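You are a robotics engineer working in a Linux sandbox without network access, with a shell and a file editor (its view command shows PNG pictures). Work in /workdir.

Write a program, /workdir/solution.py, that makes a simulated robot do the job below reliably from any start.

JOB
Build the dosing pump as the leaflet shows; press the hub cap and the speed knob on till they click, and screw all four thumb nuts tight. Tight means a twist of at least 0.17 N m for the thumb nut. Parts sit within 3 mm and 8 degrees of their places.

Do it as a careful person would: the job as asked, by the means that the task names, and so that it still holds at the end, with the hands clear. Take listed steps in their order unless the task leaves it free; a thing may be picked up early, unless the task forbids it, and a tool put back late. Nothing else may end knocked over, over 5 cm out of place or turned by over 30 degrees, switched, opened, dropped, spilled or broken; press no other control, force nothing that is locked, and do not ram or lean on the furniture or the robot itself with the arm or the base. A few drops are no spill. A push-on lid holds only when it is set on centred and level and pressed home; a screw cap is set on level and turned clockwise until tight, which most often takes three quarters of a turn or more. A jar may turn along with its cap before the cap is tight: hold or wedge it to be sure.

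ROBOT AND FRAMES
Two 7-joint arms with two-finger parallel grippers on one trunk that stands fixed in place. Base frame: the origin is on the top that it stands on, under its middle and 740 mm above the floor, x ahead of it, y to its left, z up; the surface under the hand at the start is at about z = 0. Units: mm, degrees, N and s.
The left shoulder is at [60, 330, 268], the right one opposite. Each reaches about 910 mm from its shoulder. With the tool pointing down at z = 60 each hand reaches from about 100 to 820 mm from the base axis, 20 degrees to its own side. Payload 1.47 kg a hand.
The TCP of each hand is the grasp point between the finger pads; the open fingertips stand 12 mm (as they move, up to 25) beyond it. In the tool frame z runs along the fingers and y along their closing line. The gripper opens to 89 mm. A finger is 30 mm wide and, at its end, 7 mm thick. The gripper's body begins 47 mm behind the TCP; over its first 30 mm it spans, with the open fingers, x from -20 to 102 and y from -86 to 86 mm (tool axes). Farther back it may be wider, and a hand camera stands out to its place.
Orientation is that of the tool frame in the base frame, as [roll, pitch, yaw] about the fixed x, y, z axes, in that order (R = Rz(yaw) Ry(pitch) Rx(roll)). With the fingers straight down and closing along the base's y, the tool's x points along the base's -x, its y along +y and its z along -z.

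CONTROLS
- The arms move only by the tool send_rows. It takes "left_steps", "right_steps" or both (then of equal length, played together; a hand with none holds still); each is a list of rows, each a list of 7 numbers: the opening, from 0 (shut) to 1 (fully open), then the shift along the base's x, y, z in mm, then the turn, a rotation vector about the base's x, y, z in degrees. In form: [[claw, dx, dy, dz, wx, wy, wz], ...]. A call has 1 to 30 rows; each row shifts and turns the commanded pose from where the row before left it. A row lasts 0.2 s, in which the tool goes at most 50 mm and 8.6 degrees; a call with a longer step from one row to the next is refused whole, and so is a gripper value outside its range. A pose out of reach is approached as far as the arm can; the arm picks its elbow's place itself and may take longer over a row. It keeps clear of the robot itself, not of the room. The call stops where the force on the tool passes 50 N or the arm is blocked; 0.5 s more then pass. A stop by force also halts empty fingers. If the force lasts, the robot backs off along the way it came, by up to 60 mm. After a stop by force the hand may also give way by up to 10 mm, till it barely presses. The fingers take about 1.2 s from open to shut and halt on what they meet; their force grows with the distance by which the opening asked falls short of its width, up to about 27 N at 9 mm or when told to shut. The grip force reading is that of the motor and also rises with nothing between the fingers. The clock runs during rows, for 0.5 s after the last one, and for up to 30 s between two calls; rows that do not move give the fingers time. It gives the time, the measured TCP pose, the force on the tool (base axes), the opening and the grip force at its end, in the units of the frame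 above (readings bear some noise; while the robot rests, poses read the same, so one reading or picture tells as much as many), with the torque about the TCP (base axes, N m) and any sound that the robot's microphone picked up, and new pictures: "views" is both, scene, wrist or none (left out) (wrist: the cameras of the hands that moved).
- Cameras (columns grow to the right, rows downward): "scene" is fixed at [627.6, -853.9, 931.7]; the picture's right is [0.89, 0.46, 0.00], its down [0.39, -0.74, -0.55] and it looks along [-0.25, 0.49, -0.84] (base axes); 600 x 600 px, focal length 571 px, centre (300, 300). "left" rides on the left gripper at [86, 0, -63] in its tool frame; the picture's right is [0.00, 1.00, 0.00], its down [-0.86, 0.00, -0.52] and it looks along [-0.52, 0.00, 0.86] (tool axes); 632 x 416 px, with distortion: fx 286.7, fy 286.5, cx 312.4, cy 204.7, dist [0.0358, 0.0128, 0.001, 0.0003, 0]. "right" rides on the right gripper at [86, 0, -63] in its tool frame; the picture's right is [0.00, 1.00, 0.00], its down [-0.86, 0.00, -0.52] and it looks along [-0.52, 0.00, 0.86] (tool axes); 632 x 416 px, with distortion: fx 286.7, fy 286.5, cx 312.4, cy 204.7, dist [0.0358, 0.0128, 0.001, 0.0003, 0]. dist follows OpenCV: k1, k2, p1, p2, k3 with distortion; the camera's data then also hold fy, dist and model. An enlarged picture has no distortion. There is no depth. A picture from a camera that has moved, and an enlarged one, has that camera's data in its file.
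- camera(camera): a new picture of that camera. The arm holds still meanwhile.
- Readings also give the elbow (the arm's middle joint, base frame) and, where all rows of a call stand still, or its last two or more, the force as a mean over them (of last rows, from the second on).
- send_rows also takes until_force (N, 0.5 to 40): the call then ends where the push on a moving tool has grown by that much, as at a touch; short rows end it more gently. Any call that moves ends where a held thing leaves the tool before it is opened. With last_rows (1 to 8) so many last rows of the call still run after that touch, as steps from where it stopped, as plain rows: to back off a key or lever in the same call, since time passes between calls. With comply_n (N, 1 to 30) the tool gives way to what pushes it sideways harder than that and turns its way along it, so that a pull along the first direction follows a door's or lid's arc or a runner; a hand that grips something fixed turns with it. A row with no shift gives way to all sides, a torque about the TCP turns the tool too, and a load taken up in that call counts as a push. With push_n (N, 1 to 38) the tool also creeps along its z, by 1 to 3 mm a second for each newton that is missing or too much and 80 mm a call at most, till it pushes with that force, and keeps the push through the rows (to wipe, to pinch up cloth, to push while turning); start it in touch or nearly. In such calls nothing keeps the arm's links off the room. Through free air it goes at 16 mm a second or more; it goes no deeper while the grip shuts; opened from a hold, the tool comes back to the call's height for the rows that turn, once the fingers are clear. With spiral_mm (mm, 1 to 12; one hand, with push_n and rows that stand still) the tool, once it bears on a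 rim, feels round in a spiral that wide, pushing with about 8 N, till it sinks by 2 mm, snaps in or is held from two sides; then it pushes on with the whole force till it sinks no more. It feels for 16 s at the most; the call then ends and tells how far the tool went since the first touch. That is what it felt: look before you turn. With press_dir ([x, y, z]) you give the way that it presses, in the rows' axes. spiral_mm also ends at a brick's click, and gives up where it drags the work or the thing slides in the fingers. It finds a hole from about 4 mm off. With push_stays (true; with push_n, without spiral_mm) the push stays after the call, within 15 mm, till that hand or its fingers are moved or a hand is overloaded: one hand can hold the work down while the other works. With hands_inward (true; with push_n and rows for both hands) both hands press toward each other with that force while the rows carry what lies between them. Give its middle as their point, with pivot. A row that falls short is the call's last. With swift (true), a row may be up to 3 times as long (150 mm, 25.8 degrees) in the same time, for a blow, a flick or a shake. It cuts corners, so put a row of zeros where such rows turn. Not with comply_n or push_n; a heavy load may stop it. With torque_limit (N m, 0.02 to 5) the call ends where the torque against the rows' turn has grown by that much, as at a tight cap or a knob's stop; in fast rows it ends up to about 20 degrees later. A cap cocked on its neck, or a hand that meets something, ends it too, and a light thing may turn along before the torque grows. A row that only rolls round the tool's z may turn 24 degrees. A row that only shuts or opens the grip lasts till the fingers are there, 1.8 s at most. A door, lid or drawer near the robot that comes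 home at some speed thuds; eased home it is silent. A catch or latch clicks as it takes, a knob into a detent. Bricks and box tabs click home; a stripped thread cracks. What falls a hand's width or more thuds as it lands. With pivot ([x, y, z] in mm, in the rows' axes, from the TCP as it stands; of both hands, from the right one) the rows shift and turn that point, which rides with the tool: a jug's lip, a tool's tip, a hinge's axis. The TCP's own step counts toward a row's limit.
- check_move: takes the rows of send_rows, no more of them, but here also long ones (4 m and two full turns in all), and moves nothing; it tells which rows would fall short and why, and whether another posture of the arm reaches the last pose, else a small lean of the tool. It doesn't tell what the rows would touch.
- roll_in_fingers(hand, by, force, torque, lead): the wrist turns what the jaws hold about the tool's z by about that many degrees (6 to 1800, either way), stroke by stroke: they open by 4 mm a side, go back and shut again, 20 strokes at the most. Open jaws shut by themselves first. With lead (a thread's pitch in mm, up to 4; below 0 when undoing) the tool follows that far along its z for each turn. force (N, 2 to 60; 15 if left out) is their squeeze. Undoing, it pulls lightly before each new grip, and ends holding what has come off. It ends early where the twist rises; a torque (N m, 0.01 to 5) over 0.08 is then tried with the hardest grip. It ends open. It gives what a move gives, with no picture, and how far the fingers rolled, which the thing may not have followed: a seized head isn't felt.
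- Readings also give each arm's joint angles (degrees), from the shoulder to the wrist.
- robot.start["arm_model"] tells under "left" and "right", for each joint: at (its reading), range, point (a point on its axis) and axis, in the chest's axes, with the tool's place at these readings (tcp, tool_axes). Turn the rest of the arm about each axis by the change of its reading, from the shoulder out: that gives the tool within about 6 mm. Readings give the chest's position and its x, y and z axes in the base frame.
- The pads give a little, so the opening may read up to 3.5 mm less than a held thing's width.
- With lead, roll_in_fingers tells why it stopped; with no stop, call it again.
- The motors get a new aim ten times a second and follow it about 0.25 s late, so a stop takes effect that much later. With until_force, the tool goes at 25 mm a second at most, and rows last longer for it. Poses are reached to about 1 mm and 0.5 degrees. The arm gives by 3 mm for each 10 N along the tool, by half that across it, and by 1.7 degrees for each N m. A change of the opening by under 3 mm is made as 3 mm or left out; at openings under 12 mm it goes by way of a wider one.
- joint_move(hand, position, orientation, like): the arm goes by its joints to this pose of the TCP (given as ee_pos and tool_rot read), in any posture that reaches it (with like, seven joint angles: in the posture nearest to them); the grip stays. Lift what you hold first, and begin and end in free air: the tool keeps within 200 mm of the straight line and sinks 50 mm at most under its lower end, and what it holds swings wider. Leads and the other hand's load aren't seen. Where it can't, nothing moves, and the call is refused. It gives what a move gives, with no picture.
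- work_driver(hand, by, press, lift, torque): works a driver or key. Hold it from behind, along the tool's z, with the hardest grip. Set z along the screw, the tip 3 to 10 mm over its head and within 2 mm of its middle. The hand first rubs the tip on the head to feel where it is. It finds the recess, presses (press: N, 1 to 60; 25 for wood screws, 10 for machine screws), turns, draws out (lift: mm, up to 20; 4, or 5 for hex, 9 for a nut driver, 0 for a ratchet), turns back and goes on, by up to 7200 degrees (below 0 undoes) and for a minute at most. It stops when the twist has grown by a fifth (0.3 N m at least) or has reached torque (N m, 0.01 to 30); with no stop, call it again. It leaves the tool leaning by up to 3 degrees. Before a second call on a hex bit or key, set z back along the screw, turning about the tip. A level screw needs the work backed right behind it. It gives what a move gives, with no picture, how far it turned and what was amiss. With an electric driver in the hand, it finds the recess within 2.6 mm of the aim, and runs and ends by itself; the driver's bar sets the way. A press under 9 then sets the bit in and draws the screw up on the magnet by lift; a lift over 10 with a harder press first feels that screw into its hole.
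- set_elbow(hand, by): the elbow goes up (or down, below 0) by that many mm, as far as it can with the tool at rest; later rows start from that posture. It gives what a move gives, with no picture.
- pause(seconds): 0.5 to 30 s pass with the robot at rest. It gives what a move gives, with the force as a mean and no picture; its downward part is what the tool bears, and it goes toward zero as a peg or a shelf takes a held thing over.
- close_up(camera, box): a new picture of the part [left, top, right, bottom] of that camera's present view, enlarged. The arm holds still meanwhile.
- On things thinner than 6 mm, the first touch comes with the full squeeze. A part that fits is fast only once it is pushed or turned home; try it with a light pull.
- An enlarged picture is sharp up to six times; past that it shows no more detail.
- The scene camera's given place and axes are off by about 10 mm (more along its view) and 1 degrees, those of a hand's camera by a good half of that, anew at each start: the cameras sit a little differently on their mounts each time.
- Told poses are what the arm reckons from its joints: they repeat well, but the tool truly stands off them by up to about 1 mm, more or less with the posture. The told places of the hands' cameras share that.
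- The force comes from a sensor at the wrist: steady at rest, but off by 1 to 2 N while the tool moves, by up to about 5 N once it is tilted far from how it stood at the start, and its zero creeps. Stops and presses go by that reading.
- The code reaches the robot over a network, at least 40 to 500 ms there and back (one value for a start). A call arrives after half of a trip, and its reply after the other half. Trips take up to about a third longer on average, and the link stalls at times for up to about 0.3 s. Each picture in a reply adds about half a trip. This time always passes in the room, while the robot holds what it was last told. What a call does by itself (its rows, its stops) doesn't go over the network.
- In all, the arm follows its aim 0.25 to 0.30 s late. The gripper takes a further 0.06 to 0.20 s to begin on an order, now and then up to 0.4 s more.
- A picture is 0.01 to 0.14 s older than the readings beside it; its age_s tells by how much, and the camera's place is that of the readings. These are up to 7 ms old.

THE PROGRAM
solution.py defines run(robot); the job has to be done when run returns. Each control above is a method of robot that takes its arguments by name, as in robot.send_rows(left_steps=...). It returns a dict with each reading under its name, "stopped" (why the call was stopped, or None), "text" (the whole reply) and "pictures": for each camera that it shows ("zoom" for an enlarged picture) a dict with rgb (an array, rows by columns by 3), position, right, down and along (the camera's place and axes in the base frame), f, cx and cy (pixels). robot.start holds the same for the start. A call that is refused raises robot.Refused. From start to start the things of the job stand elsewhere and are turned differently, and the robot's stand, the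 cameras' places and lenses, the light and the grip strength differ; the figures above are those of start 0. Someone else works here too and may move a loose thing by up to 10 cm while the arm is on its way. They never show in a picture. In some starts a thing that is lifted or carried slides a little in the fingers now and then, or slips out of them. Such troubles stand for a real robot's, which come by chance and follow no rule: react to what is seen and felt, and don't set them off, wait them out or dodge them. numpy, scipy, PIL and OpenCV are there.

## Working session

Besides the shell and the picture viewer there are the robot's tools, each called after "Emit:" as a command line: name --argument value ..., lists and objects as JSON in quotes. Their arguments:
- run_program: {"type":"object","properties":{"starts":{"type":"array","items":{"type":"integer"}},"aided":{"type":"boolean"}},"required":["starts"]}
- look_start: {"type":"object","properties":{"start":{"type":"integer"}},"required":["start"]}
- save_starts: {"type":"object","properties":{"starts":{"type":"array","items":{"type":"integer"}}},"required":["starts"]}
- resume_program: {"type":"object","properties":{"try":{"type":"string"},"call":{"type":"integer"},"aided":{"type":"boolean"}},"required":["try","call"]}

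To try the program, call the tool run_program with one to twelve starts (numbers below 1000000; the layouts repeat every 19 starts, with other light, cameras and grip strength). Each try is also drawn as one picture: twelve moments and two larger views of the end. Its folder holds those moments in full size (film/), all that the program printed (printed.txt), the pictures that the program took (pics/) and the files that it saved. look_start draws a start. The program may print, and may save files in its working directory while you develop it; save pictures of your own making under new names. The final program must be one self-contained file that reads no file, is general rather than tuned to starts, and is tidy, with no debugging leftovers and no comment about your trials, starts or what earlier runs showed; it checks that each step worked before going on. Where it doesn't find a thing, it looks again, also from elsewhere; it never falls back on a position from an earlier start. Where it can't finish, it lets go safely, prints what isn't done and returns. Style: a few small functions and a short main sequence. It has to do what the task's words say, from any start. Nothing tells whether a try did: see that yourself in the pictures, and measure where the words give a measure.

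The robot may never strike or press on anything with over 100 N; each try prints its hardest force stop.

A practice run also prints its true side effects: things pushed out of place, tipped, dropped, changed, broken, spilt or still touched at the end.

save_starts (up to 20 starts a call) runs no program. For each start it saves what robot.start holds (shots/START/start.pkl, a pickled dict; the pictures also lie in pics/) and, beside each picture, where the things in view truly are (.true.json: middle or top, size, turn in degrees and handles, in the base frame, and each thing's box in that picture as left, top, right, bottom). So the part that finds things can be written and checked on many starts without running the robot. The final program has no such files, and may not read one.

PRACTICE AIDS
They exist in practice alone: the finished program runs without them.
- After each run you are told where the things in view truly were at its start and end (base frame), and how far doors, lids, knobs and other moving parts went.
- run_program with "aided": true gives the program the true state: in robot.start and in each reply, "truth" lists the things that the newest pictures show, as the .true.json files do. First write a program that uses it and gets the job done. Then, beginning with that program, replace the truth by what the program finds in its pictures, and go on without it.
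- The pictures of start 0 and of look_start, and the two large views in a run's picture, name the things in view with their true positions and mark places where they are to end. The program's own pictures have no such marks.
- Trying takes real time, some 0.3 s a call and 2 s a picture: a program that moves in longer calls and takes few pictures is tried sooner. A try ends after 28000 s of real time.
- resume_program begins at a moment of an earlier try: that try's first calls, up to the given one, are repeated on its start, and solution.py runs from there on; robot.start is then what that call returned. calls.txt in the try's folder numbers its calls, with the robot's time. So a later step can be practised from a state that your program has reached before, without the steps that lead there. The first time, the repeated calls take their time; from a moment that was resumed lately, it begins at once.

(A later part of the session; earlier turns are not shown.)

```bash
cd /workdir && wc -l src/*.py && cat src/a_geometry.py src/e_hand.py
```

```text
  184 src/a_geometry.py
  178 src/b_vision.py
   90 src/c_models.py
   97 src/d_survey.py
  161 src/e_hand.py
   78 src/f_kinds.py
   64 src/g_bench.py
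  152 src/h_find.py
  156 src/i_handle.py
   97 src/j_build.py
 1257 total
"""Builds the dosing pump with the right arm, guided by the camera on its hand.

Each part is a small geometric model that is fitted to the edges in the pictures: where it lies,
how it sits in the fingers, and whether it has reached its seat. Units are mm, degrees and N.
"""
import itertools
from contextlib import suppress
from dataclasses import dataclass
from functools import lru_cache

import cv2
import numpy as np
from numpy.linalg import inv, norm
from scipy.optimize import least_squares
from scipy.spatial import ConvexHull
from scipy.spatial.transform import Rotation


class Trouble(Exception):
    """A step did not work."""


class OutOfReach(Trouble):
    """The hand has no free way to where it should go."""


# ---------------------------------------------------------------- poses (4 x 4 matrices)

X, Y, Z = np.eye(3)


def frame(position=(0, 0, 0), turn=(0, 0, 0)):
    pose = np.eye(4)
    pose[:3, :3] = Rotation.from_rotvec(np.array(turn, float), degrees=True).as_matrix()
    pose[:3, 3] = position
    return pose


def at(x=0, y=0, z=0, yaw=0):
    return frame((x, y, z), yaw * Z)


def apply(pose, points):
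    return np.asarray(points, float) @ pose[:3, :3].T + pose[:3, 3]


def nudged(pose, shift=(0, 0, 0), turn=(0, 0, 0)):
    """The pose shifted, and turned about its own origin, along the base's axes."""
    return frame(pose[:3, 3] + shift, turn) @ frame(-pose[:3, 3]) @ pose


def turn_between(start, end):
    return Rotation.from_matrix(end[:3, :3] @ start[:3, :3].T).as_rotvec(degrees=True)


def move_between(start, end):
    return np.r_[(end - start)[:3, 3], turn_between(start, end)]


def heading(vector):
    return np.degrees(np.arctan2(vector[1], vector[0]))


def polar(radius, angle, z=0):
    return np.array([radius * np.cos(np.radians(angle)), radius * np.sin(np.radians(angle)), z])


def wrap(angle, period=360):
    return (angle + period / 2) % period - period / 2


def lean(pose):
    return np.degrees(np.arccos(np.clip(pose[2, 2], -1, 1)))


def unit(vectors):
    return vectors / (norm(vectors, axis=-1, keepdims=True) + 1e-12)


# ---------------------------------------------------------------- shapes

def circle(radius, z=0, x=0, y=0):
    count = 24 if radius < 6 else 40
    return np.array([polar(radius, angle, z) + (x, y, 0) for angle in np.arange(count) * 360 / count])


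def lathe(*profile, x=0, y=0):
    return np.vstack([circle(radius, z, x, y) for radius, z in profile])


def rectangle(xs, ys, z):
    return np.array([(xs[i], ys[j], z) for i, j in ((0, 0), (1, 0), (1, 1), (0, 1))], float)


def box(xs, ys, zs):
    return np.vstack([rectangle(xs, ys, z) for z in zs])


def rounded_square(half, radius, z):
    return np.array([polar((half - radius) * 2 ** .5, corner, z) + polar(radius, corner + step)
                     for corner in (45, 135, 225, 315) for step in (-45, -27, -9, 9, 27, 45)])


def triangle(side, tip, z):
    """A triangle with cut corners, from the distances of its sides and tips; one tip is at +x."""
    half = (2 * side - tip) / 3 ** .5
    return np.vstack([apply(at(yaw=yaw), [(tip, -half, z), (tip, half, z)]) for yaw in (0, 120, 240)])


def ball(points):
    middle = (points.min(0) + points.max(0)) / 2
    return middle, norm(points - middle, axis=1).max()


def surface_points(hull, spacing):
    """Points spread over a convex hull."""
    points = []
    for corners in hull.points[hull.simplices]:
        count = int(np.ceil(norm(corners - np.roll(corners, 1, 0), axis=1).max() / spacing))
        shares = [(i, j, count - i - j) for i in range(count + 1) for j in range(count + 1 - i)]
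        points.append(np.array(shares) @ corners / count)
    points = np.vstack([hull.points] + points)
    return points[np.unique((points / spacing * 1.5).round(), axis=0, return_index=True)[1]]


class Shape:
    """Convex solids, and closed rims that lie on their top or bottom faces."""

    def __init__(self, solids, top_rims=(), bottom_rims=(), spacing=1.0):
        self.corners = np.vstack(solids)
        self.middle, self.radius = ball(self.corners)
        self.balls = [ball(solid) for solid in solids]
        self.planes, self.skins, edges = [], [], []
        for solid in solids:
            hull = ConvexHull(solid)
            self.planes.append(np.unique(hull.equations.round(5), axis=0))
            self.skins.append(surface_points(hull, max(4, 2 * spacing)))
            normals = hull.equations[:, :3]
            for face, (corners, neighbours) in enumerate(zip(hull.simplices, hull.neighbors)):
                for k, other in enumerate(neighbours):
                    bend = normals[face] @ normals[other]
                    if face < other and bend < .9999:
                        ends = solid[np.delete(corners, k)]
                        edges.append((*ends, normals[face], normals[other], bend < .9))
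        for rims, normal in ((top_rims, Z), (bottom_rims, -Z)):
            edges += [(a, b, normal, normal, True) for rim in rims for a, b in zip(rim, np.roll(rim, 1, 0))]
        pieces = []
        for a, b, *faces in edges:
            count = int(np.ceil(norm(b - a) / spacing))
            pieces += [(a + (b - a) * (k + .5) / count, (b - a) / count, *faces) for k in range(count)]
        self.points, self.spans, self.left, self.right, self.sharp = map(np.array, zip(*pieces))

    def hides(self, pose, points, eye):
        """Tells for each point whether the shape stands between it and the eye."""
        points, eye = apply(inv(pose), points), apply(inv(pose), eye)
        hidden, rays = np.zeros(len(points), bool), unit(points - eye)
        for planes, (middle, radius) in zip(self.planes, self.balls):
            near = norm(np.cross(middle - eye, rays), axis=1) < radius
            start = points[near] @ planes[:, :3].T + planes[:, 3] + .25
            rate = planes[:, :3] @ eye + planes[:, 3] + .25 - start + 1e-9
            crossing = -start / rate
            hidden[near] |= np.where(rate < 0, crossing, 0).max(1) < np.where(rate > 0, crossing, 1).min(1)
        return hidden

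    def outline(self, pose, view):
        """The edge pieces that the view shows: their points, directions and lengths."""
        sight = apply(inv(pose), view.eye) - self.points
        left, right = (self.left * sight).sum(1) > 0, (self.right * sight).sum(1) > 0
        drawn = (left != right) | (self.sharp & left)
        points, spans = apply(pose, self.points[drawn]), self.spans[drawn] @ pose[:3, :3].T
        keep = view.shows(points)
        if len(self.planes) > 1:
            keep &= ~self.hides(pose, points, view.eye)
        points, spans = points[keep], spans[keep]
        return points, unit(spans), norm(np.cross(spans, unit(points - view.eye)), axis=1)

    def foot(self, pose):
        return apply(pose, self.corners)[:, 2].min()

    def rested(self, attitude, place):
        """The pose with this attitude in which the shape's middle stands over the place, its foot on it."""
        pose = nudged(attitude, place - apply(attitude, self.middle))
        return nudged(pose, (place[2] - self.foot(pose)) * Z)


# ---------------------------------------------------------------- the hand

GAP = 4  # between an open finger and the part


def tool_pose(position, yaw, tilt=0):
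    """The fingers point down with the camera behind the yaw's direction; a tilt swings them to its side."""
    return frame(position, yaw * Z) @ frame(turn=(tilt + 180) * Y)


def backed(pose, distance):
    return pose @ at(z=-distance)


def raised(pose, distance):
    return nudged(pose, distance * Z)


def wrist(pose):
    """Where the wrist is, seen from the arm's foot, and how far it is rolled; 180 is the middle of its range."""
    place = backed(pose, 300)[:3, 3] - BASE
    return norm(place[:2]), heading(place), (heading(pose[:, 1]) - 90 - heading(place)) % 360


def strain(pose):
    """How awkward a pose is for the arm."""
    radius, _, roll = wrist(pose)
    return (abs(roll - 180) / 130) ** 6 + max(0, 215 - radius, radius - 700) / 8


def hand_boxes(width):
    """The room that the hand takes while it opens from this width: x from, x to, |y| from, |y| to, z up to."""
    tip, inner, outer = max(finger_reach(width), finger_reach(width + 2 * GAP)), width / 2, width / 2 + GAP
    finger = [(15, 7.5, 0), (8.5, 14, 8), (14, 20, 37), (14, 33, 49), (7, 50, 58)]
    body = [(-20, 20, 0, 52, -47), (0, 102, 0, 24, -47), (-42, 42, 0, 55, -77), (-70, 70, 0, 70, -210)]
    return [(-half, half, inner, outer + thick, tip - back) for half, thick, back in finger] + body


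def clearance(points, pose, boxes, ahead=0):
    """The least sideways gap between the points and the hand as it goes that far ahead along its z."""
    corners = [(x, side * y, z) for *xs, _, y, z in boxes for x in xs for side in (-1, 1)]
    if apply(pose, corners)[:, 2].min() < 0:
        return -1
    x, y, z = apply(inv(pose), points).T
    near = (abs(x) < 130) & (abs(y) < 120) & (z > -380)
    x, y, z = x[near], abs(y[near]), z[near]
    return min(np.max([x0 - x, x - x1, y0 - y, y - y1], axis=0)[z < end + ahead].min(initial=25)
               for x0, x1, y0, y1, end in boxes)


def swing(start, goal, height, ramp=.25, spacing=22):
    """Poses from start to goal that go round the arm's foot, by way of a height."""
    (_, start_angle, start_roll), (_, goal_angle, goal_roll) = wrist(start), wrist(goal)
    yaw = wrap(goal_angle - start_angle) + goal_roll - start_roll
    tipping = turn_between(start, nudged(goal, turn=-yaw * Z))
    a, b = start[:3, 3] - BASE, goal[:3, 3] - BASE
    sweep = wrap(heading(b) - heading(a))
    steps = max(norm(b - a) + abs(np.radians(sweep)) * 100, (abs(yaw) + norm(tipping)) * 5) / spacing
    stages = [(0, a[2]), (ramp, height), (1 - ramp, height), (1, b[2])]
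    path = []
    for first, last in zip(np.array(stages), np.array(stages[1:])):
        count = int(np.ceil(np.hypot((last[0] - first[0]) * steps, (last[1] - first[1]) / spacing)))
        for share, z in np.linspace(first, last, count + 1)[1:]:
            pose = nudged(nudged(start, turn=tipping * share), turn=yaw * share * Z)
            pose[:3, 3] = BASE + polar(np.interp(share, (0, 1), (norm(a[:2]), norm(b[:2]))), heading(a) + sweep * share, z)
            path.append(pose)
    return path[:-1] + [goal]


class Hand:
    """The right hand and its camera. Its pose is as measured; rows go on from its aim."""

    def __init__(self, robot):
        self.robot, self.claw, self.mount, self.aim, self.heard = robot, 1., np.eye(4), np.eye(4), ''
        self.read(robot.start)
        self.aim, self.lens = self.pose, robot.start['pictures']['right']
        self.camera = inv(self.pose) @ told_pose(self.lens)

    def read(self, reply):
        """Takes in a reply. A small miss of the aim is mostly the arm's jitter; a large one means it has moved."""
        self.pose = frame(reply['right_ee_pos'])
        self.pose[:3, :3] = Rotation.from_euler('xyz', reply['right_tool_rot'], degrees=True).as_matrix()
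        self.width, self.force = reply['right_width'], np.array(reply['right_ft_force'])
        self.heard += reply['text']
        miss = move_between(self.aim, self.pose)
        self.aim = nudged(self.aim, *np.split(miss * np.where(abs(miss) > 1.2, 1, .25), 2))
        return reply['stopped']

    def rows(self, path, step, turn):
        rows = []
        for start, end in zip([self.aim] + path, path):
            move = move_between(start, end)
            count = int(max(norm(move[:3]) / step, norm(move[3:]) / turn)) + 1
            rows += [[self.claw, *(move / count).tolist()]] * count
        return rows

    def send(self, rows, **options):
        """Plays the rows; gives the reason if they were stopped."""
        for first in range(0, len(rows), 30):
            for row in rows[first:first + 30]:
                self.aim = nudged(self.aim, row[1:4], row[4:])
            stopped = self.read(self.robot.send_rows(right_steps=rows[first:first + 30], **options))
            if stopped:
                return stopped
        return None

    def stay(self, count, **options):
        return self.send([[self.claw] + [0.] * 6] * count, **options)

    def follow(self, path, step=48):
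        stopped = self.send(self.rows(path, step, 8.4))
        if stopped or abs(move_between(self.pose, path[-1])).max() > 5:
            raise Trouble(stopped or 'the arm fell short')

    def lift(self, distance):
        self.follow([raised(self.aim, distance / 4), raised(self.aim, distance)], 20)

    def feel(self, goal, step, force):
        """Goes straight to the goal, or until it meets something; gives the distance that is left."""
        self.send(self.rows([goal], step, 1.5), until_force=force)
        return norm(self.pose[:3, 3] - goal[:3, 3])

    def sink(self, z, step, force):
        """Feels straight down to a height; gives the height that is left."""
        self.feel(raised(self.aim, z - self.aim[2, 3]), step, force)
        return self.pose[2, 3] - z

    def grip(self, width):
        self.claw = float(np.clip(width / 88.8, 0, 1))
        self.stay(2)

    def reaches(self, path):
        rows = self.rows(path[::-1 - len(path) // 25][::-1], 2000, 170)
        return 'short' not in self.robot.check_move(right_steps=rows)['text']

    def foresee(self, pose, screens=()):
        """The view that the camera would have from this pose of the tool."""
        return View(self.lens, pose @ self.camera @ self.mount, screens)

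    def look(self, point=None, radius=None, screens=()):
        """A new picture, enlarged around a point if one is given."""
        if point is None:
            picture = self.robot.camera(camera='right')['pictures']['right']
        else:
            whole = self.foresee(self.pose)
            half = np.clip(radius / whole.pixel(point), 36, 200)
            middle = np.clip(whole.project(point), half, whole.size - half)
            area = [int(value) for value in (*(middle - half), *(middle + half))]
            picture = self.robot.close_up(camera='right', box=area)['pictures']['zoom']
        return View(picture, told_pose(picture) @ self.mount, [(fingers(round(self.width)), self.pose), *screens])


def park_left_arm(robot):
    place, rows = np.array(robot.start['left_ee_pos'], float), []
    for goal in (np.array([*place[:2], max(place[2], 400)]), np.array([230, 170, 560])):
        count = int(norm(goal - place) / 45) + 1
        rows += [[1., *((goal - place) / count).tolist(), 0., 0., 0.]] * count
        place = goal
    robot.send_rows(left_steps=rows)
```

```bash
cd /workdir && cat src/f_kinds.py src/g_bench.py src/c_models.py
```

```text
# ---------------------------------------------------------------- the kinds of parts and how they are gripped

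ROUND = range(0, 360, 15)


@dataclass
class Grip:
    pose: np.ndarray  # of the tool, in the part's frame
    width: float
    cost: float = 0


def grips(width, tips, yaws=(0,), offsets=((0, 0),), cost=0):
    """Grips from above with the fingertips at these heights; those listed first are preferred."""
    return [Grip(at(yaw=yaw) @ tool_pose((x, y, tip + finger_reach(width)), 0), width, cost + .4 * i + .3 * j)
            for i, tip in enumerate(tips) for j, (x, y) in enumerate(offsets) for yaw in yaws]


@dataclass(eq=False)
class Kind:
    name: str
    shape: Shape
    grips: list
    turns: tuple = ROUND  # the turns about its axis that leave it looking the same
    paint: tuple = ()  # its range of hues; None for black
    count: int = 1
    two_way: bool = False  # either end may be up
    face: float = 0  # on a large part, the height of the face by which it is found
    stand: float = 0  # the height of its foot where it is laid out
    tray_places: tuple = ()

    def attitudes(self):
        """The ways in which it can rest on a table."""
        period = 360 // len(self.turns)
        yaws = [0] if self.turns is ROUND else range(0, period, 6)
        tips = [0] if self.two_way or self.face else [0, 180]
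        poses = [at(yaw=yaw) @ frame(turn=tip * X) for tip in tips for yaw in yaws]
        if np.ptp(self.shape.corners[:, 2]) > 10 and not self.face:
            sides = [90 * X] if self.turns is ROUND else [-90 * X, 90 * Y, -90 * Y]
            poses += [at(yaw=yaw) @ frame(turn=side) for side in sides for yaw in range(0, 180 if self.two_way else 360, 10)]
        return poses


@dataclass(eq=False)
class Thing:
    shape: Shape
    pose: np.ndarray
    kind: Kind = None

    @property
    def middle(self):
        return apply(self.pose, self.shape.middle)


BESIDE = ((0, 0), (5, 0), (-5, 0))
THIRDS, DISC_YAWS = (0, 120, 240), range(0, 120, 15)
FITTING_GRIPS = [Grip(tool_pose((0, -10, tip + finger_reach(17.6)), yaw), 17.6, cost)
                 for tip, cost in ((9, 0), (15, .5)) for yaw in (90, 270)]
WALL_GRIPS = [Grip(at(yaw=yaw) @ tool_pose((0, 40, 44 + finger_reach(20)), turn), 20)
              for yaw in (0, 90, 270) for turn in (0, 180)]
YELLOW = (30, 75)

THRUST_WASHER = Kind('thrust washer', WASHER, grips(30, (-.8, .5)), two_way=True, stand=20, tray_places=[(70, 55)])
DRIVE_DISC = Kind('drive disc', DRIVE, grips(58, (0, 1.5), DISC_YAWS), THIRDS, None, stand=20, tray_places=[(-75, 55)])
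ROLLER_PIN = Kind('roller pin', PIN, grips(8, (20,), offsets=BESIDE), count=3, two_way=True,
                  stand=4, tray_places=[(-75, -15), (-25, -15), (25, -15)])
YELLOW_ROLLER = Kind('roller', ROLLER, grips(18, (6, 13.5), offsets=BESIDE), paint=YELLOW, count=3, two_way=True)
KEEPER_DISC = Kind('keeper disc', KEEPER, grips(58, (1.2,), DISC_YAWS), THIRDS, (8, 34), stand=20, tray_places=[(0, 55)])
HUB_CAP = Kind('hub cap', CAP, grips(22, (4,), offsets=BESIDE), paint=(85, 170))
TRACK_HOUSING = Kind('track housing', HOUSING, WALL_GRIPS, (0,), face=56)
INLET = Kind('inlet fitting', FITTING, FITTING_GRIPS, (0,), (185, 235))
OUTLET = Kind('outlet fitting', FITTING, FITTING_GRIPS, (0,), (-20, 12))
PUMP_COVER = Kind('cover', COVER, grips(22, (7,), range(0, 90, 15)), (0, 90, 180, 270), face=4.8, stand=20)
THUMB_NUT = Kind('thumb nut', NUT, grips(25, (5,), offsets=BESIDE), paint=YELLOW, count=4)
SPEED_KNOB = Kind('speed knob', KNOB, grips(28, (4, 9), offsets=BESIDE), paint=None)
KINDS = [TRACK_HOUSING, PUMP_COVER, KEEPER_DISC, DRIVE_DISC, THRUST_WASHER, ROLLER_PIN,
         HUB_CAP, THUMB_NUT, YELLOW_ROLLER, INLET, OUTLET, SPEED_KNOB]


# ---------------------------------------------------------------- the bench: what stands where, and moving among it

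class Bench:
    """The things on the table as far as they are known, and the hand that works among them."""

    def __init__(self, robot):
        self.hand = Hand(robot)
        self.room = [Thing(TRUNK, at()), Thing(ARM_FOOT, frame(BASE)), Thing(WALL, TABLE)]
        self.boards, self.loose = [], []
        self.pump = {}  # the motor, under None, and the part of each finished step
        self.held, self.hold = None, None  # the thing in the fingers and its pose in the tool's frame
        self.views, self.balance, self.level = [], np.ones(3), 0

    def screens(self, *without):
        things = self.room + self.boards + self.loose + list(self.pump.values())
        return [(thing.shape, thing.pose) for thing in things if thing not in without]

    def obstacles(self, *without):
        return np.vstack([apply(pose, skin) for shape, pose in self.screens(*without) for skin in shape.skins])

    def ground(self, point):
        """The level of the table, the board or the motor's deck under a point."""
        for thing, top in [(self.pump[None], DECK)] + [(board, BOARD) for board in self.boards]:
            local = apply(inv(thing.pose), point)[:2]
            if (local > thing.shape.corners.min(0)[:2]).all() and (local < thing.shape.corners.max(0)[:2]).all():
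                return self.level + top
        return self.level

    def look(self, shape, pose, margin, *without):
        """An enlarged view of a shape that is expected at this pose."""
        screens = self.screens(*without)
        if self.held and self.held not in without:
            screens.append((self.held.shape, self.hand.pose @ self.hold))
        return self.hand.look(apply(pose, shape.middle), shape.radius + margin, screens)

    def route(self, goal):
        """The lowest path to the goal that is free and in reach, or None."""
        start, points, boxes = self.hand.aim, self.obstacles(), hand_boxes(self.hand.width)
        if self.held:
            corners = apply(self.hold, self.held.shape.corners)
            boxes.append((corners[:, 0].min(), corners[:, 0].max(), 0, abs(corners[:, 1]).max(), corners[:, 2].max()))
        least = min(12, *(clearance(points, pose, boxes, 15) - 1 for pose in (start, goal)))
        lowest = max(start[2, 3], goal[2, 3], 70 + max(part[-1] for part in boxes))
        paths = (swing(start, goal, height, ramp) for height in np.arange(lowest, max(lowest, 380) + 1, 35) for ramp in (.25, 0))
        free = (path for path in paths if all(clearance(points, pose, boxes, 15) > least for pose in path))
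        return next((path for path in itertools.islice(free, 3) if self.hand.reaches(path)), None)

    def travel(self, goals):
        """Goes to the first of the goals to which there is a way."""
        path = next(filter(None, map(self.route, goals)), None)
        if not path:
            raise OutOfReach('there is no free way')
        self.hand.follow(path[::-2][::-1])

    def face(self, point, distance, roll=180, tilt=0):
        """Brings the camera to bear on a point, with a roll and a tilt as near to these as are free."""
        outward, points, boxes = heading(point - BASE), self.obstacles(), hand_boxes(self.hand.width)
        options = [(abs(r - roll) / 60 + abs(t - tilt) / 20 + extra / 40,
                    backed(tool_pose(point, outward + r, t), distance + extra))
                   for r in range(30, 331, 30) for t in (-20, 0, 20, 40) for extra in (0, 60, 120)]
        poses = (pose for _, pose in sorted(options, key=lambda option: option[0] + strain(option[1])))
        self.travel(itertools.islice((pose for pose in poses if clearance(points, pose, boxes, 20) > 15), 12))

# ---------------------------------------------------------------- the pump; a part's origin is at its foot

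DECK, SHAFT_TOP, STUD_TOP, DIAL_TOP = 62, 112, 138, 76  # heights on the motor, whose origin is under the shaft
DIAL_X, SLOT_X, BOARD = 94, 17.85, 12
STUDS = [(40, 40), (-40, 40), (-40, -40), (40, -40)]
PIN_PLACES = [tuple(polar(21, angle)[:2]) for angle in (90, 210, 330)]


def stud(x=0, y=0):
    return lathe((3, 120), (3, STUD_TOP - 1), (2, STUD_TOP), x=x, y=y)


def disc(height, bore, through):
    top, foot = ([triangle(4.6, 7.05, z)] + [circle(bore, z, x, y) for x, y in PIN_PLACES] for z in (height, 0))
    return Shape([lathe((28.9, 0), (28.9, height))], top, foot if through else foot[:1])


def plate(height):
    return np.vstack([rounded_square(49.9, 6, z) for z in (0, height)])


def stud_holes(z):
    return [circle(3.65, z, x, y) for x, y in STUDS]


def slot_rim(x):
    half = [(4.85, -50), (4.85, -46.1), (7.85, -46.1), (7.85, -39.6), (4.85, -39.6), (4.85, -31)]
    return np.array([(x + dx, y, 56) for dx, y in half + [(-dx, y) for dx, y in half[::-1]]])


def barb(*profile):
    return apply(frame((0, 0, 12.2), 90 * X), lathe(*profile))


TICKS = [apply(at(DIAL_X, 0, DECK, angle), rectangle((17.85, 22.15), (-.5, .5), 0)) for angle in range(-30, 211, 30)]
MARKS = [rectangle((x - 8.1, x + 8.1), (-58.6, -51.4), DECK) for x in (-18, 18)]
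DIAL_SHAFT = lathe((3, DECK), (3, DIAL_TOP - 1), (2, DIAL_TOP), x=DIAL_X)
DRIVE_SHAFT = np.vstack([triangle(4, 6.7, DECK), triangle(4, 6.7, SHAFT_TOP - .4), triangle(3.65, 6.5, SHAFT_TOP)])
MOTOR = Shape([box((-63.5, 123.5), (-61, 61), (0, DECK)), DRIVE_SHAFT, DIAL_SHAFT]
              + [lathe((3, DECK), (3, STUD_TOP), x=x, y=y) for x, y in STUDS], TICKS + MARKS, spacing=2)
LANDMARKS = Shape([stud(x, y) for x, y in STUDS] + [DIAL_SHAFT], TICKS + MARKS)
DIAL = Shape([DIAL_SHAFT], TICKS)
SHAFT = Shape([DRIVE_SHAFT])
STUD = Shape([stud()])
WASHER = Shape([lathe((14.45, 0), (15.05, .6), (15.05, 3.4), (14.45, 4))], [circle(7.75, 4)], [circle(7.75, 0)])
DRIVE, KEEPER = disc(9, 4.45, False), disc(7, 4.75, True)
PIN = Shape([lathe((2.8, 0), (4, 1.2), (4, 34.8), (2.8, 36))])
ROLLER = Shape([lathe((8.4, 0), (9, .6), (9, 19.4), (8.4, 20))], [circle(5, 20)], [circle(5, 0)])
CAP = Shape([lathe((10.5, 0), (11, .5), (11, 12), (10, 13))], [], [circle(7.3, 0)])
HOUSING = Shape([plate(56)], [circle(33.5, 56), slot_rim(-SLOT_X), slot_rim(SLOT_X)] + stud_holes(56),
                [circle(33.5, 0)] + stud_holes(0), spacing=2)
FITTING = Shape([box((-8.8, 8.8), (-5.6, 5.6), (.3, 28.9)), box((-4, 4), (5.6, 11.7), (0, 29)),
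                 box((-6.8, 6.8), (11.7, 16.4), (.3, 28.9)), barb((3.3, 5.6), (3.3, 10.8)),
                 barb((4.3, 10.8), (3.3, 15.7)), barb((4.3, 15.7), (2.9, 21.8))])
COVER = Shape([plate(4.8), lathe((11, 4.8), (11, 18.8), (9.7, 20))], stud_holes(4.8), spacing=2)
NUT = Shape([lathe((12.5, 5.5), (12.5, 15.25), (11.9, 16)), lathe((6, 0), (6, 5.5))], [circle(4, 16)], [circle(4, 0)])
KNOB = Shape([lathe((14, 0), (14, 16.5), (12.5, 18))], [], [circle(3.6, 0)])
TRAY = Shape([box((-115, 115), (-105, 105), (0, BOARD))], spacing=4)
MAT = Shape([box((-90, 90), (-120, 120), (0, BOARD))], spacing=4)
LEAFLET = Shape([np.vstack([rectangle((-212, 212), (0, 160), 0), rectangle((-212, 212), (150, 160), 260)])], spacing=8)


# ---------------------------------------------------------------- the robot and its room

BASE = np.array([60., -330., 0.])  # the right arm's foot
TABLE = at(yaw=-45)  # x runs along the table's front edge, y toward the wall
TRUNK = Shape([lathe((52, 0), (52, 95)), box((-120, 73), (-30, 30), (90, 112)), lathe((25, 100), (25, 700))], spacing=6)
ARM_FOOT = Shape([lathe((65, 0), (65, 12)), lathe((48, 12), (48, 170)), box((-100, 0), (-30, 30), (0, 80))], spacing=6)
WALL = Shape([box((0, 1100), (520, 540), (0, 700))], spacing=20)


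def on_table(points):
    along, back, _ = np.moveaxis(apply(inv(TABLE), points), -1, 0)
    return (abs(along - 520) < 540) & (abs(back - 95) < 335) & (norm((points - BASE)[..., :2], axis=-1) < 860)


def finger_reach(width):
    """How far the fingertips stand beyond the TCP at this opening."""
    return np.sqrt(55 ** 2 - (width / 2 - 9) ** 2) - 29.9


@lru_cache
def fingers(width):
    """The fingers and their links in the tool's frame, a little oversize."""
    tip, inner = finger_reach(width) + 1.5, width / 2 - .7
    one = [np.vstack([rectangle((-17, 17), (inner, inner + thick), tip - back) for back, thick in ((0, 9), (46, 20))]),
           np.vstack([rectangle((-20, 20), (inner, inner + thick), tip - back) for back, thick in ((38, 40), (90, 60))])]
    return Shape(one + [solid * (1, -1, 1) for solid in one], spacing=8)
```

```bash
cd /workdir && cat src/i_handle.py src/j_build.py
```

```text
# ---------------------------------------------------------------- picking up and putting down

APPROACH = 60
STATIONS = [apply(TABLE, (along, back, 0)) for along in range(600, 841, 40) for back in range(-160, 161, 40)]


def trouble_of(obstacles, pose, width):
    """How awkward and how tight a pose of the hand is."""
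    gap = clearance(obstacles, pose, hand_boxes(width))
    return strain(pose) + (6 / (gap + .5) if gap > .5 else np.inf)


def first_in_reach(hand, plans):
    """Of (cost, tool poses, plan) entries, the cheapest plan whose poses the arm can take, or None."""
    known = {}
    for cost, poses, plan in sorted(plans, key=lambda entry: entry[0]):
        for pose in poses:
            key = pose.tobytes()
            if key not in known and cost < 40 and len(known) < 16:
                known[key] = hand.reaches(swing(hand.pose, backed(pose, APPROACH), 200) + [pose])
            if not known.get(key):
                break
        else:
            return plan
    return None


def direct_plan(bench, thing, seat):
    """How to take an upright thing straight to its seat: a grip, and its turns at both ends. Or None."""
    obstacles, plans = bench.obstacles(thing), []
    for grip in thing.kind.grips if lean(thing.pose) < 8 else ():
        ends = []
        for place in (thing.pose, raised(seat, 1.5)):
            poses = [(place @ at(yaw=turn) @ grip.pose, turn) for turn in thing.kind.turns]
            costs = [(trouble_of(obstacles, pose, grip.width), pose, turn) for pose, turn in poses]
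            ends.append(sorted(costs, key=lambda entry: entry[0])[:5])
        for (pick_cost, pick, spin), (put_cost, put, turn) in itertools.product(*ends):
            plans.append((grip.cost + pick_cost + put_cost, (pick, put), (grip, spin, turn)))
    return first_in_reach(bench.hand, plans)


def closing_yaws(thing):
    """The yaws of the tool at which the fingers meet two opposite sides of a thing."""
    if thing.kind.turns is ROUND or thing.kind.turns is THIRDS:
        return ROUND if abs(thing.pose[2, 2]) > .95 else heading(thing.pose[:, 2]) + np.arange(0, 360, 90)
    return heading(min(thing.pose[:3, :3].T, key=lambda axis: abs(axis[2]))) + np.arange(0, 360, 90)


def loose_grips(thing, yaw, tilt, tipping):
    """Grips at this yaw and tilt whose fingertips stay off the table, also once the hand has tipped further."""
    corners = apply(at(yaw=-yaw) @ thing.pose, thing.shape.corners)
    middle, width = ball(corners)[0], np.ptp(corners[:, 1])
    for sideways in range(-12, 13, 3) if width < 70 else ():
        tips, room = tool_pose(middle, 0, tilt) @ at(x=sideways), []
        for turned, margin in ((frame(), min(1.5, np.ptp(corners[:, 2]) / 8)), (frame(turn=tipping * Y), 0)):
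            lowest = apply(turned @ tips, [(-15, 0, 0), (15, 0, 0)])[:, 2].min()
            room.append((lowest - apply(turned, corners)[:, 2].min() - margin) / -(turned @ tips)[2, 2])
        for depth in np.arange(min(*room, 7), -3.5, -3):
            pose = at(yaw=yaw) @ tips @ at(z=depth - finger_reach(width))
            yield Grip(inv(thing.pose) @ pose, width, abs(sideways) * .08 - depth * .3 + abs(tilt) * .01)


def righting_plan(bench, thing):
    """How to move a thing to a free place and, if it can be, turn it toward upright: a grip and a tipping."""
    obstacles, plans = bench.obstacles(thing), []
    obstacles = obstacles[norm((obstacles - thing.middle)[:, :2], axis=1) < 400]
    for yaw in closing_yaws(thing):
        across, aside, up = at(yaw=-yaw)[:3, :3] @ thing.pose[:3, 2]
        needed = -np.degrees(np.arctan2(across, up))
        tippings = [(0, 0 if lean(thing.pose) < 8 else 12)]
        if lean(thing.pose) > 150:
            tippings += [(-90, 0), (90, 3)]
        elif lean(thing.pose) > 8 and abs(aside) < .3:
            tippings.append((np.clip(needed, -90, 90), 0 if needed > 0 else 3))
        for (tipping, cost), tilt in itertools.product(tippings, (-22, -12, 0, 12, 25, 38, 68)):
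            for grip in loose_grips(thing, yaw, tilt, tipping) if -23 < tilt + tipping < 69 else ():
                pick = thing.pose @ grip.pose
                if strain(pick) < 20:
                    plans.append((cost + grip.cost + trouble_of(obstacles, pick, grip.width), (yaw, tilt), pick, (grip, tipping)))
    best = {key: (cost, [pick], plan) for cost, key, pick, plan in sorted(plans, key=lambda entry: -entry[0])}
    return first_in_reach(bench.hand, best.values())


def take(bench, thing, grip):
    """Looks at a loose thing once more, grips it and lifts it."""
    hand = bench.hand
    hand.grip(grip.width + 2 * GAP)
    bench.travel([backed(thing.pose @ grip.pose, APPROACH)])
    fit = locate(thing.shape, [thing.pose], bench.look(thing.shape, thing.pose, 10, thing), 6, SLIDE)
    if fit.share < .45:
        raise Trouble(f'the {thing.kind.name} is not where it was')
    thing.pose = fit.pose
    hand.follow([backed(thing.pose @ grip.pose, 30)])
    if hand.feel(thing.pose @ grip.pose, 5, 6) > 2.5:
        raise Trouble(f'something is in the way of the {thing.kind.name}')
    hand.grip(0)
    if not -5 < hand.width - grip.width < 3:
        raise Trouble(f'the {thing.kind.name} was not gripped')
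    bench.loose.remove(thing)
    bench.held, bench.hold = thing, inv(hand.pose) @ thing.pose
    bench.hold[1, 3] = inv(grip.pose)[1, 3]
    hand.lift(APPROACH)


def see_hold(bench):
    """Measures how the held thing sits in the fingers."""
    hand, thing = bench.hand, bench.held
    view = bench.look(thing.shape, hand.pose @ bench.hold, 10, thing)
    axes = np.kron(np.eye(2), hand.pose[:3, :3].T)
    fit = refine(thing.shape, hand.pose @ bench.hold, [view], np.diag([1.5, .7, .7, 1, 2, 2]) @ axes)
    bench.hold = inv(hand.pose) @ fit.pose


def let_go(bench):
    """Opens the fingers a little and lifts them clear; gives the thing that they held."""
    hand, thing, bench.held = bench.hand, bench.held, None
    thing.pose = hand.pose @ bench.hold
    hand.grip(hand.width + 2 * GAP + 1)
    hand.lift(APPROACH)
    return thing


def put_down(bench, attitude):
    """Sets the held thing on a free part of the table, with the tool tilted as in this attitude."""
    hand, shape, obstacles = bench.hand, bench.held.shape, bench.obstacles()
    plans = []
    for place in sorted(STATIONS, key=lambda place: -min(norm((obstacles - place)[:, :2], axis=1).min(), 90))[:12]:
        room = min(norm((obstacles - place)[:, :2], axis=1).min(), 90)
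        for roll in range(120, 241, 30):
            yaw = heading(place - BASE) + roll + 90 - heading(attitude[:, 1])
            pose = shape.rested(at(yaw=yaw) @ attitude @ bench.hold, place + bench.level * Z) @ inv(bench.hold)
            cost = trouble_of(obstacles, raised(pose, 2), hand.width) + abs(norm(place - BASE) - 480) / 60 - room / 10
            plans.append((cost, [pose], pose))
    pose = first_in_reach(hand, plans)
    if pose is None:
        raise OutOfReach('there is no free place')
    bench.travel([raised(pose, APPROACH)])
    see_hold(bench)
    pose = raised(pose, bench.level - shape.foot(pose @ bench.hold))
    hand.follow([raised(pose, 10)], 25)
    hand.sink(pose[2, 3] - 2, 1.2, 3)
    return let_go(bench)


def rearrange(bench, thing):
    """Moves a thing that is tipped or hard to get at to a free place, and nearer to upright if it can."""
    plan = righting_plan(bench, thing)
    if not plan:
        raise OutOfReach(f'the {thing.kind.name} cannot be gripped where it lies')
    grip, tipping = plan
    take(bench, thing, grip)
    put_down(bench, thing.pose @ grip.pose @ frame(turn=tipping * Y))
    if not examine(bench, thing.kind, np.append(thing.middle[:2], bench.level)):
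        raise Trouble(f'the {thing.kind.name} did not stay where it was put')


# ---------------------------------------------------------------- building the pump

@dataclass(eq=False)
class Step:
    kind: Kind
    guide: Shape  # what the part goes onto or into
    seat: np.ndarray  # where the part ends
    entry: float  # how far above its seat it meets the guide
    on: 'Step' = None  # the step whose part carries the guide and the seat; None for the motor
    finish: object = None


def follow_pump(bench):
    """Checks from above where the pump stands."""
    motor = bench.pump[None]
    fit = locate(LANDMARKS, [motor.pose], bench.look(LANDMARKS, motor.pose, 10, motor), 5, [2, 2, .7, 0, 0, 1])
    change = fit.pose @ inv(motor.pose)
    for thing in bench.pump.values():
        thing.pose = change @ thing.pose


def aim(bench, step, turn):
    """Holds the part over its seat and measures both; gives the tool's pose for the seated part."""
    base = bench.pump[step.on]
    seat = base.pose @ step.seat @ at(yaw=turn)
    bench.travel([raised(seat, max(step.entry + 45, STUD_TOP + 10 - seat[2, 3])) @ inv(bench.hold)])
    follow_pump(bench)
    see_hold(bench)
    guide = refine(step.guide, base.pose, [bench.look(step.guide, base.pose, 8, base)], [1, 1, .2, 0, 0, 1])
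    return guide.pose @ step.seat @ at(yaw=turn) @ inv(bench.hold)


def insert(bench, step, turn):
    """Lowers the held part onto its seat, feeling for the way in if it lands on a rim."""
    hand, goal = bench.hand, aim(bench, step, turn)
    hand.follow([raised(goal, step.entry + 4)], 15)
    if hand.sink(goal[2, 3] + step.entry - 4, 1, 8) < 1.5:
        hand.sink(goal[2, 3] - 3, 2, 6)
    if hand.pose[2, 3] - goal[2, 3] > 2.5 and not step.finish:
        hand.stay(3, push_n=10, spiral_mm=3)
        hand.sink(goal[2, 3] - 3, 2, 4)
    return goal


def press(bench, step, goal):
    hand = bench.hand
    hand.heard = ''
    hand.stay(8, push_n=28)


def screw(bench, step, goal):
    hand = bench.hand
    for _ in range(3):
        hand.read(hand.robot.roll_in_fingers(hand='right', by=1800, force=20, torque=.25, lead=1))


def mount(bench, step):
    thing = next(thing for thing in bench.loose if thing.kind is step.kind)
    seat = bench.pump[step.on].pose @ step.seat
    for _ in range(5):
        plan = direct_plan(bench, thing, seat)
        if plan:
            break
        rearrange(bench, thing)
        thing = bench.loose[-1]
    grip, spin, turn = plan
    thing.pose = thing.pose @ at(yaw=spin)
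    take(bench, thing, grip)
    goal = insert(bench, step, turn)
    if step.finish:
        step.finish(bench, step, goal)
    let_go(bench)
    seat = bench.pump[step.on].pose @ step.seat
    fit = refine(thing.shape, seat, [bench.look(thing.shape, seat, 10)], [.7, .7, 1.5, 1, 1, 2], 2.5)
    thing.pose = fit.pose
    bench.pump[step] = thing


def leaflet_steps():
    drive = Step(DRIVE_DISC, SHAFT, at(z=DECK + 4), 46)
    pins = [Step(ROLLER_PIN, DRIVE, at(x, y, 3), 6, drive) for x, y in PIN_PLACES]
    housing = Step(TRACK_HOUSING, LANDMARKS, at(z=DECK), 76)
    return [Step(THRUST_WASHER, SHAFT, at(z=DECK), 50), drive, *pins,
            *(Step(YELLOW_ROLLER, PIN, at(z=6), 30, pin) for pin in pins),
            Step(KEEPER_DISC, SHAFT, at(z=95), 17),
            Step(HUB_CAP, SHAFT, at(z=102), 10, finish=press),
            housing,
            Step(INLET, HOUSING, at(-SLOT_X, -57, 27), 29, housing),
            Step(OUTLET, HOUSING, at(SLOT_X, -57, 27), 29, housing),
            Step(PUMP_COVER, LANDMARKS, at(z=118), 20),
            *(Step(THUMB_NUT, Shape([stud(*STUDS[i])]), at(*STUDS[i], 122.8), 15.2, finish=screw) for i in (0, 2, 1, 3)),
            Step(SPEED_KNOB, DIAL, at(DIAL_X, 0, 64), 12, finish=press)]


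STEPS = leaflet_steps()
```

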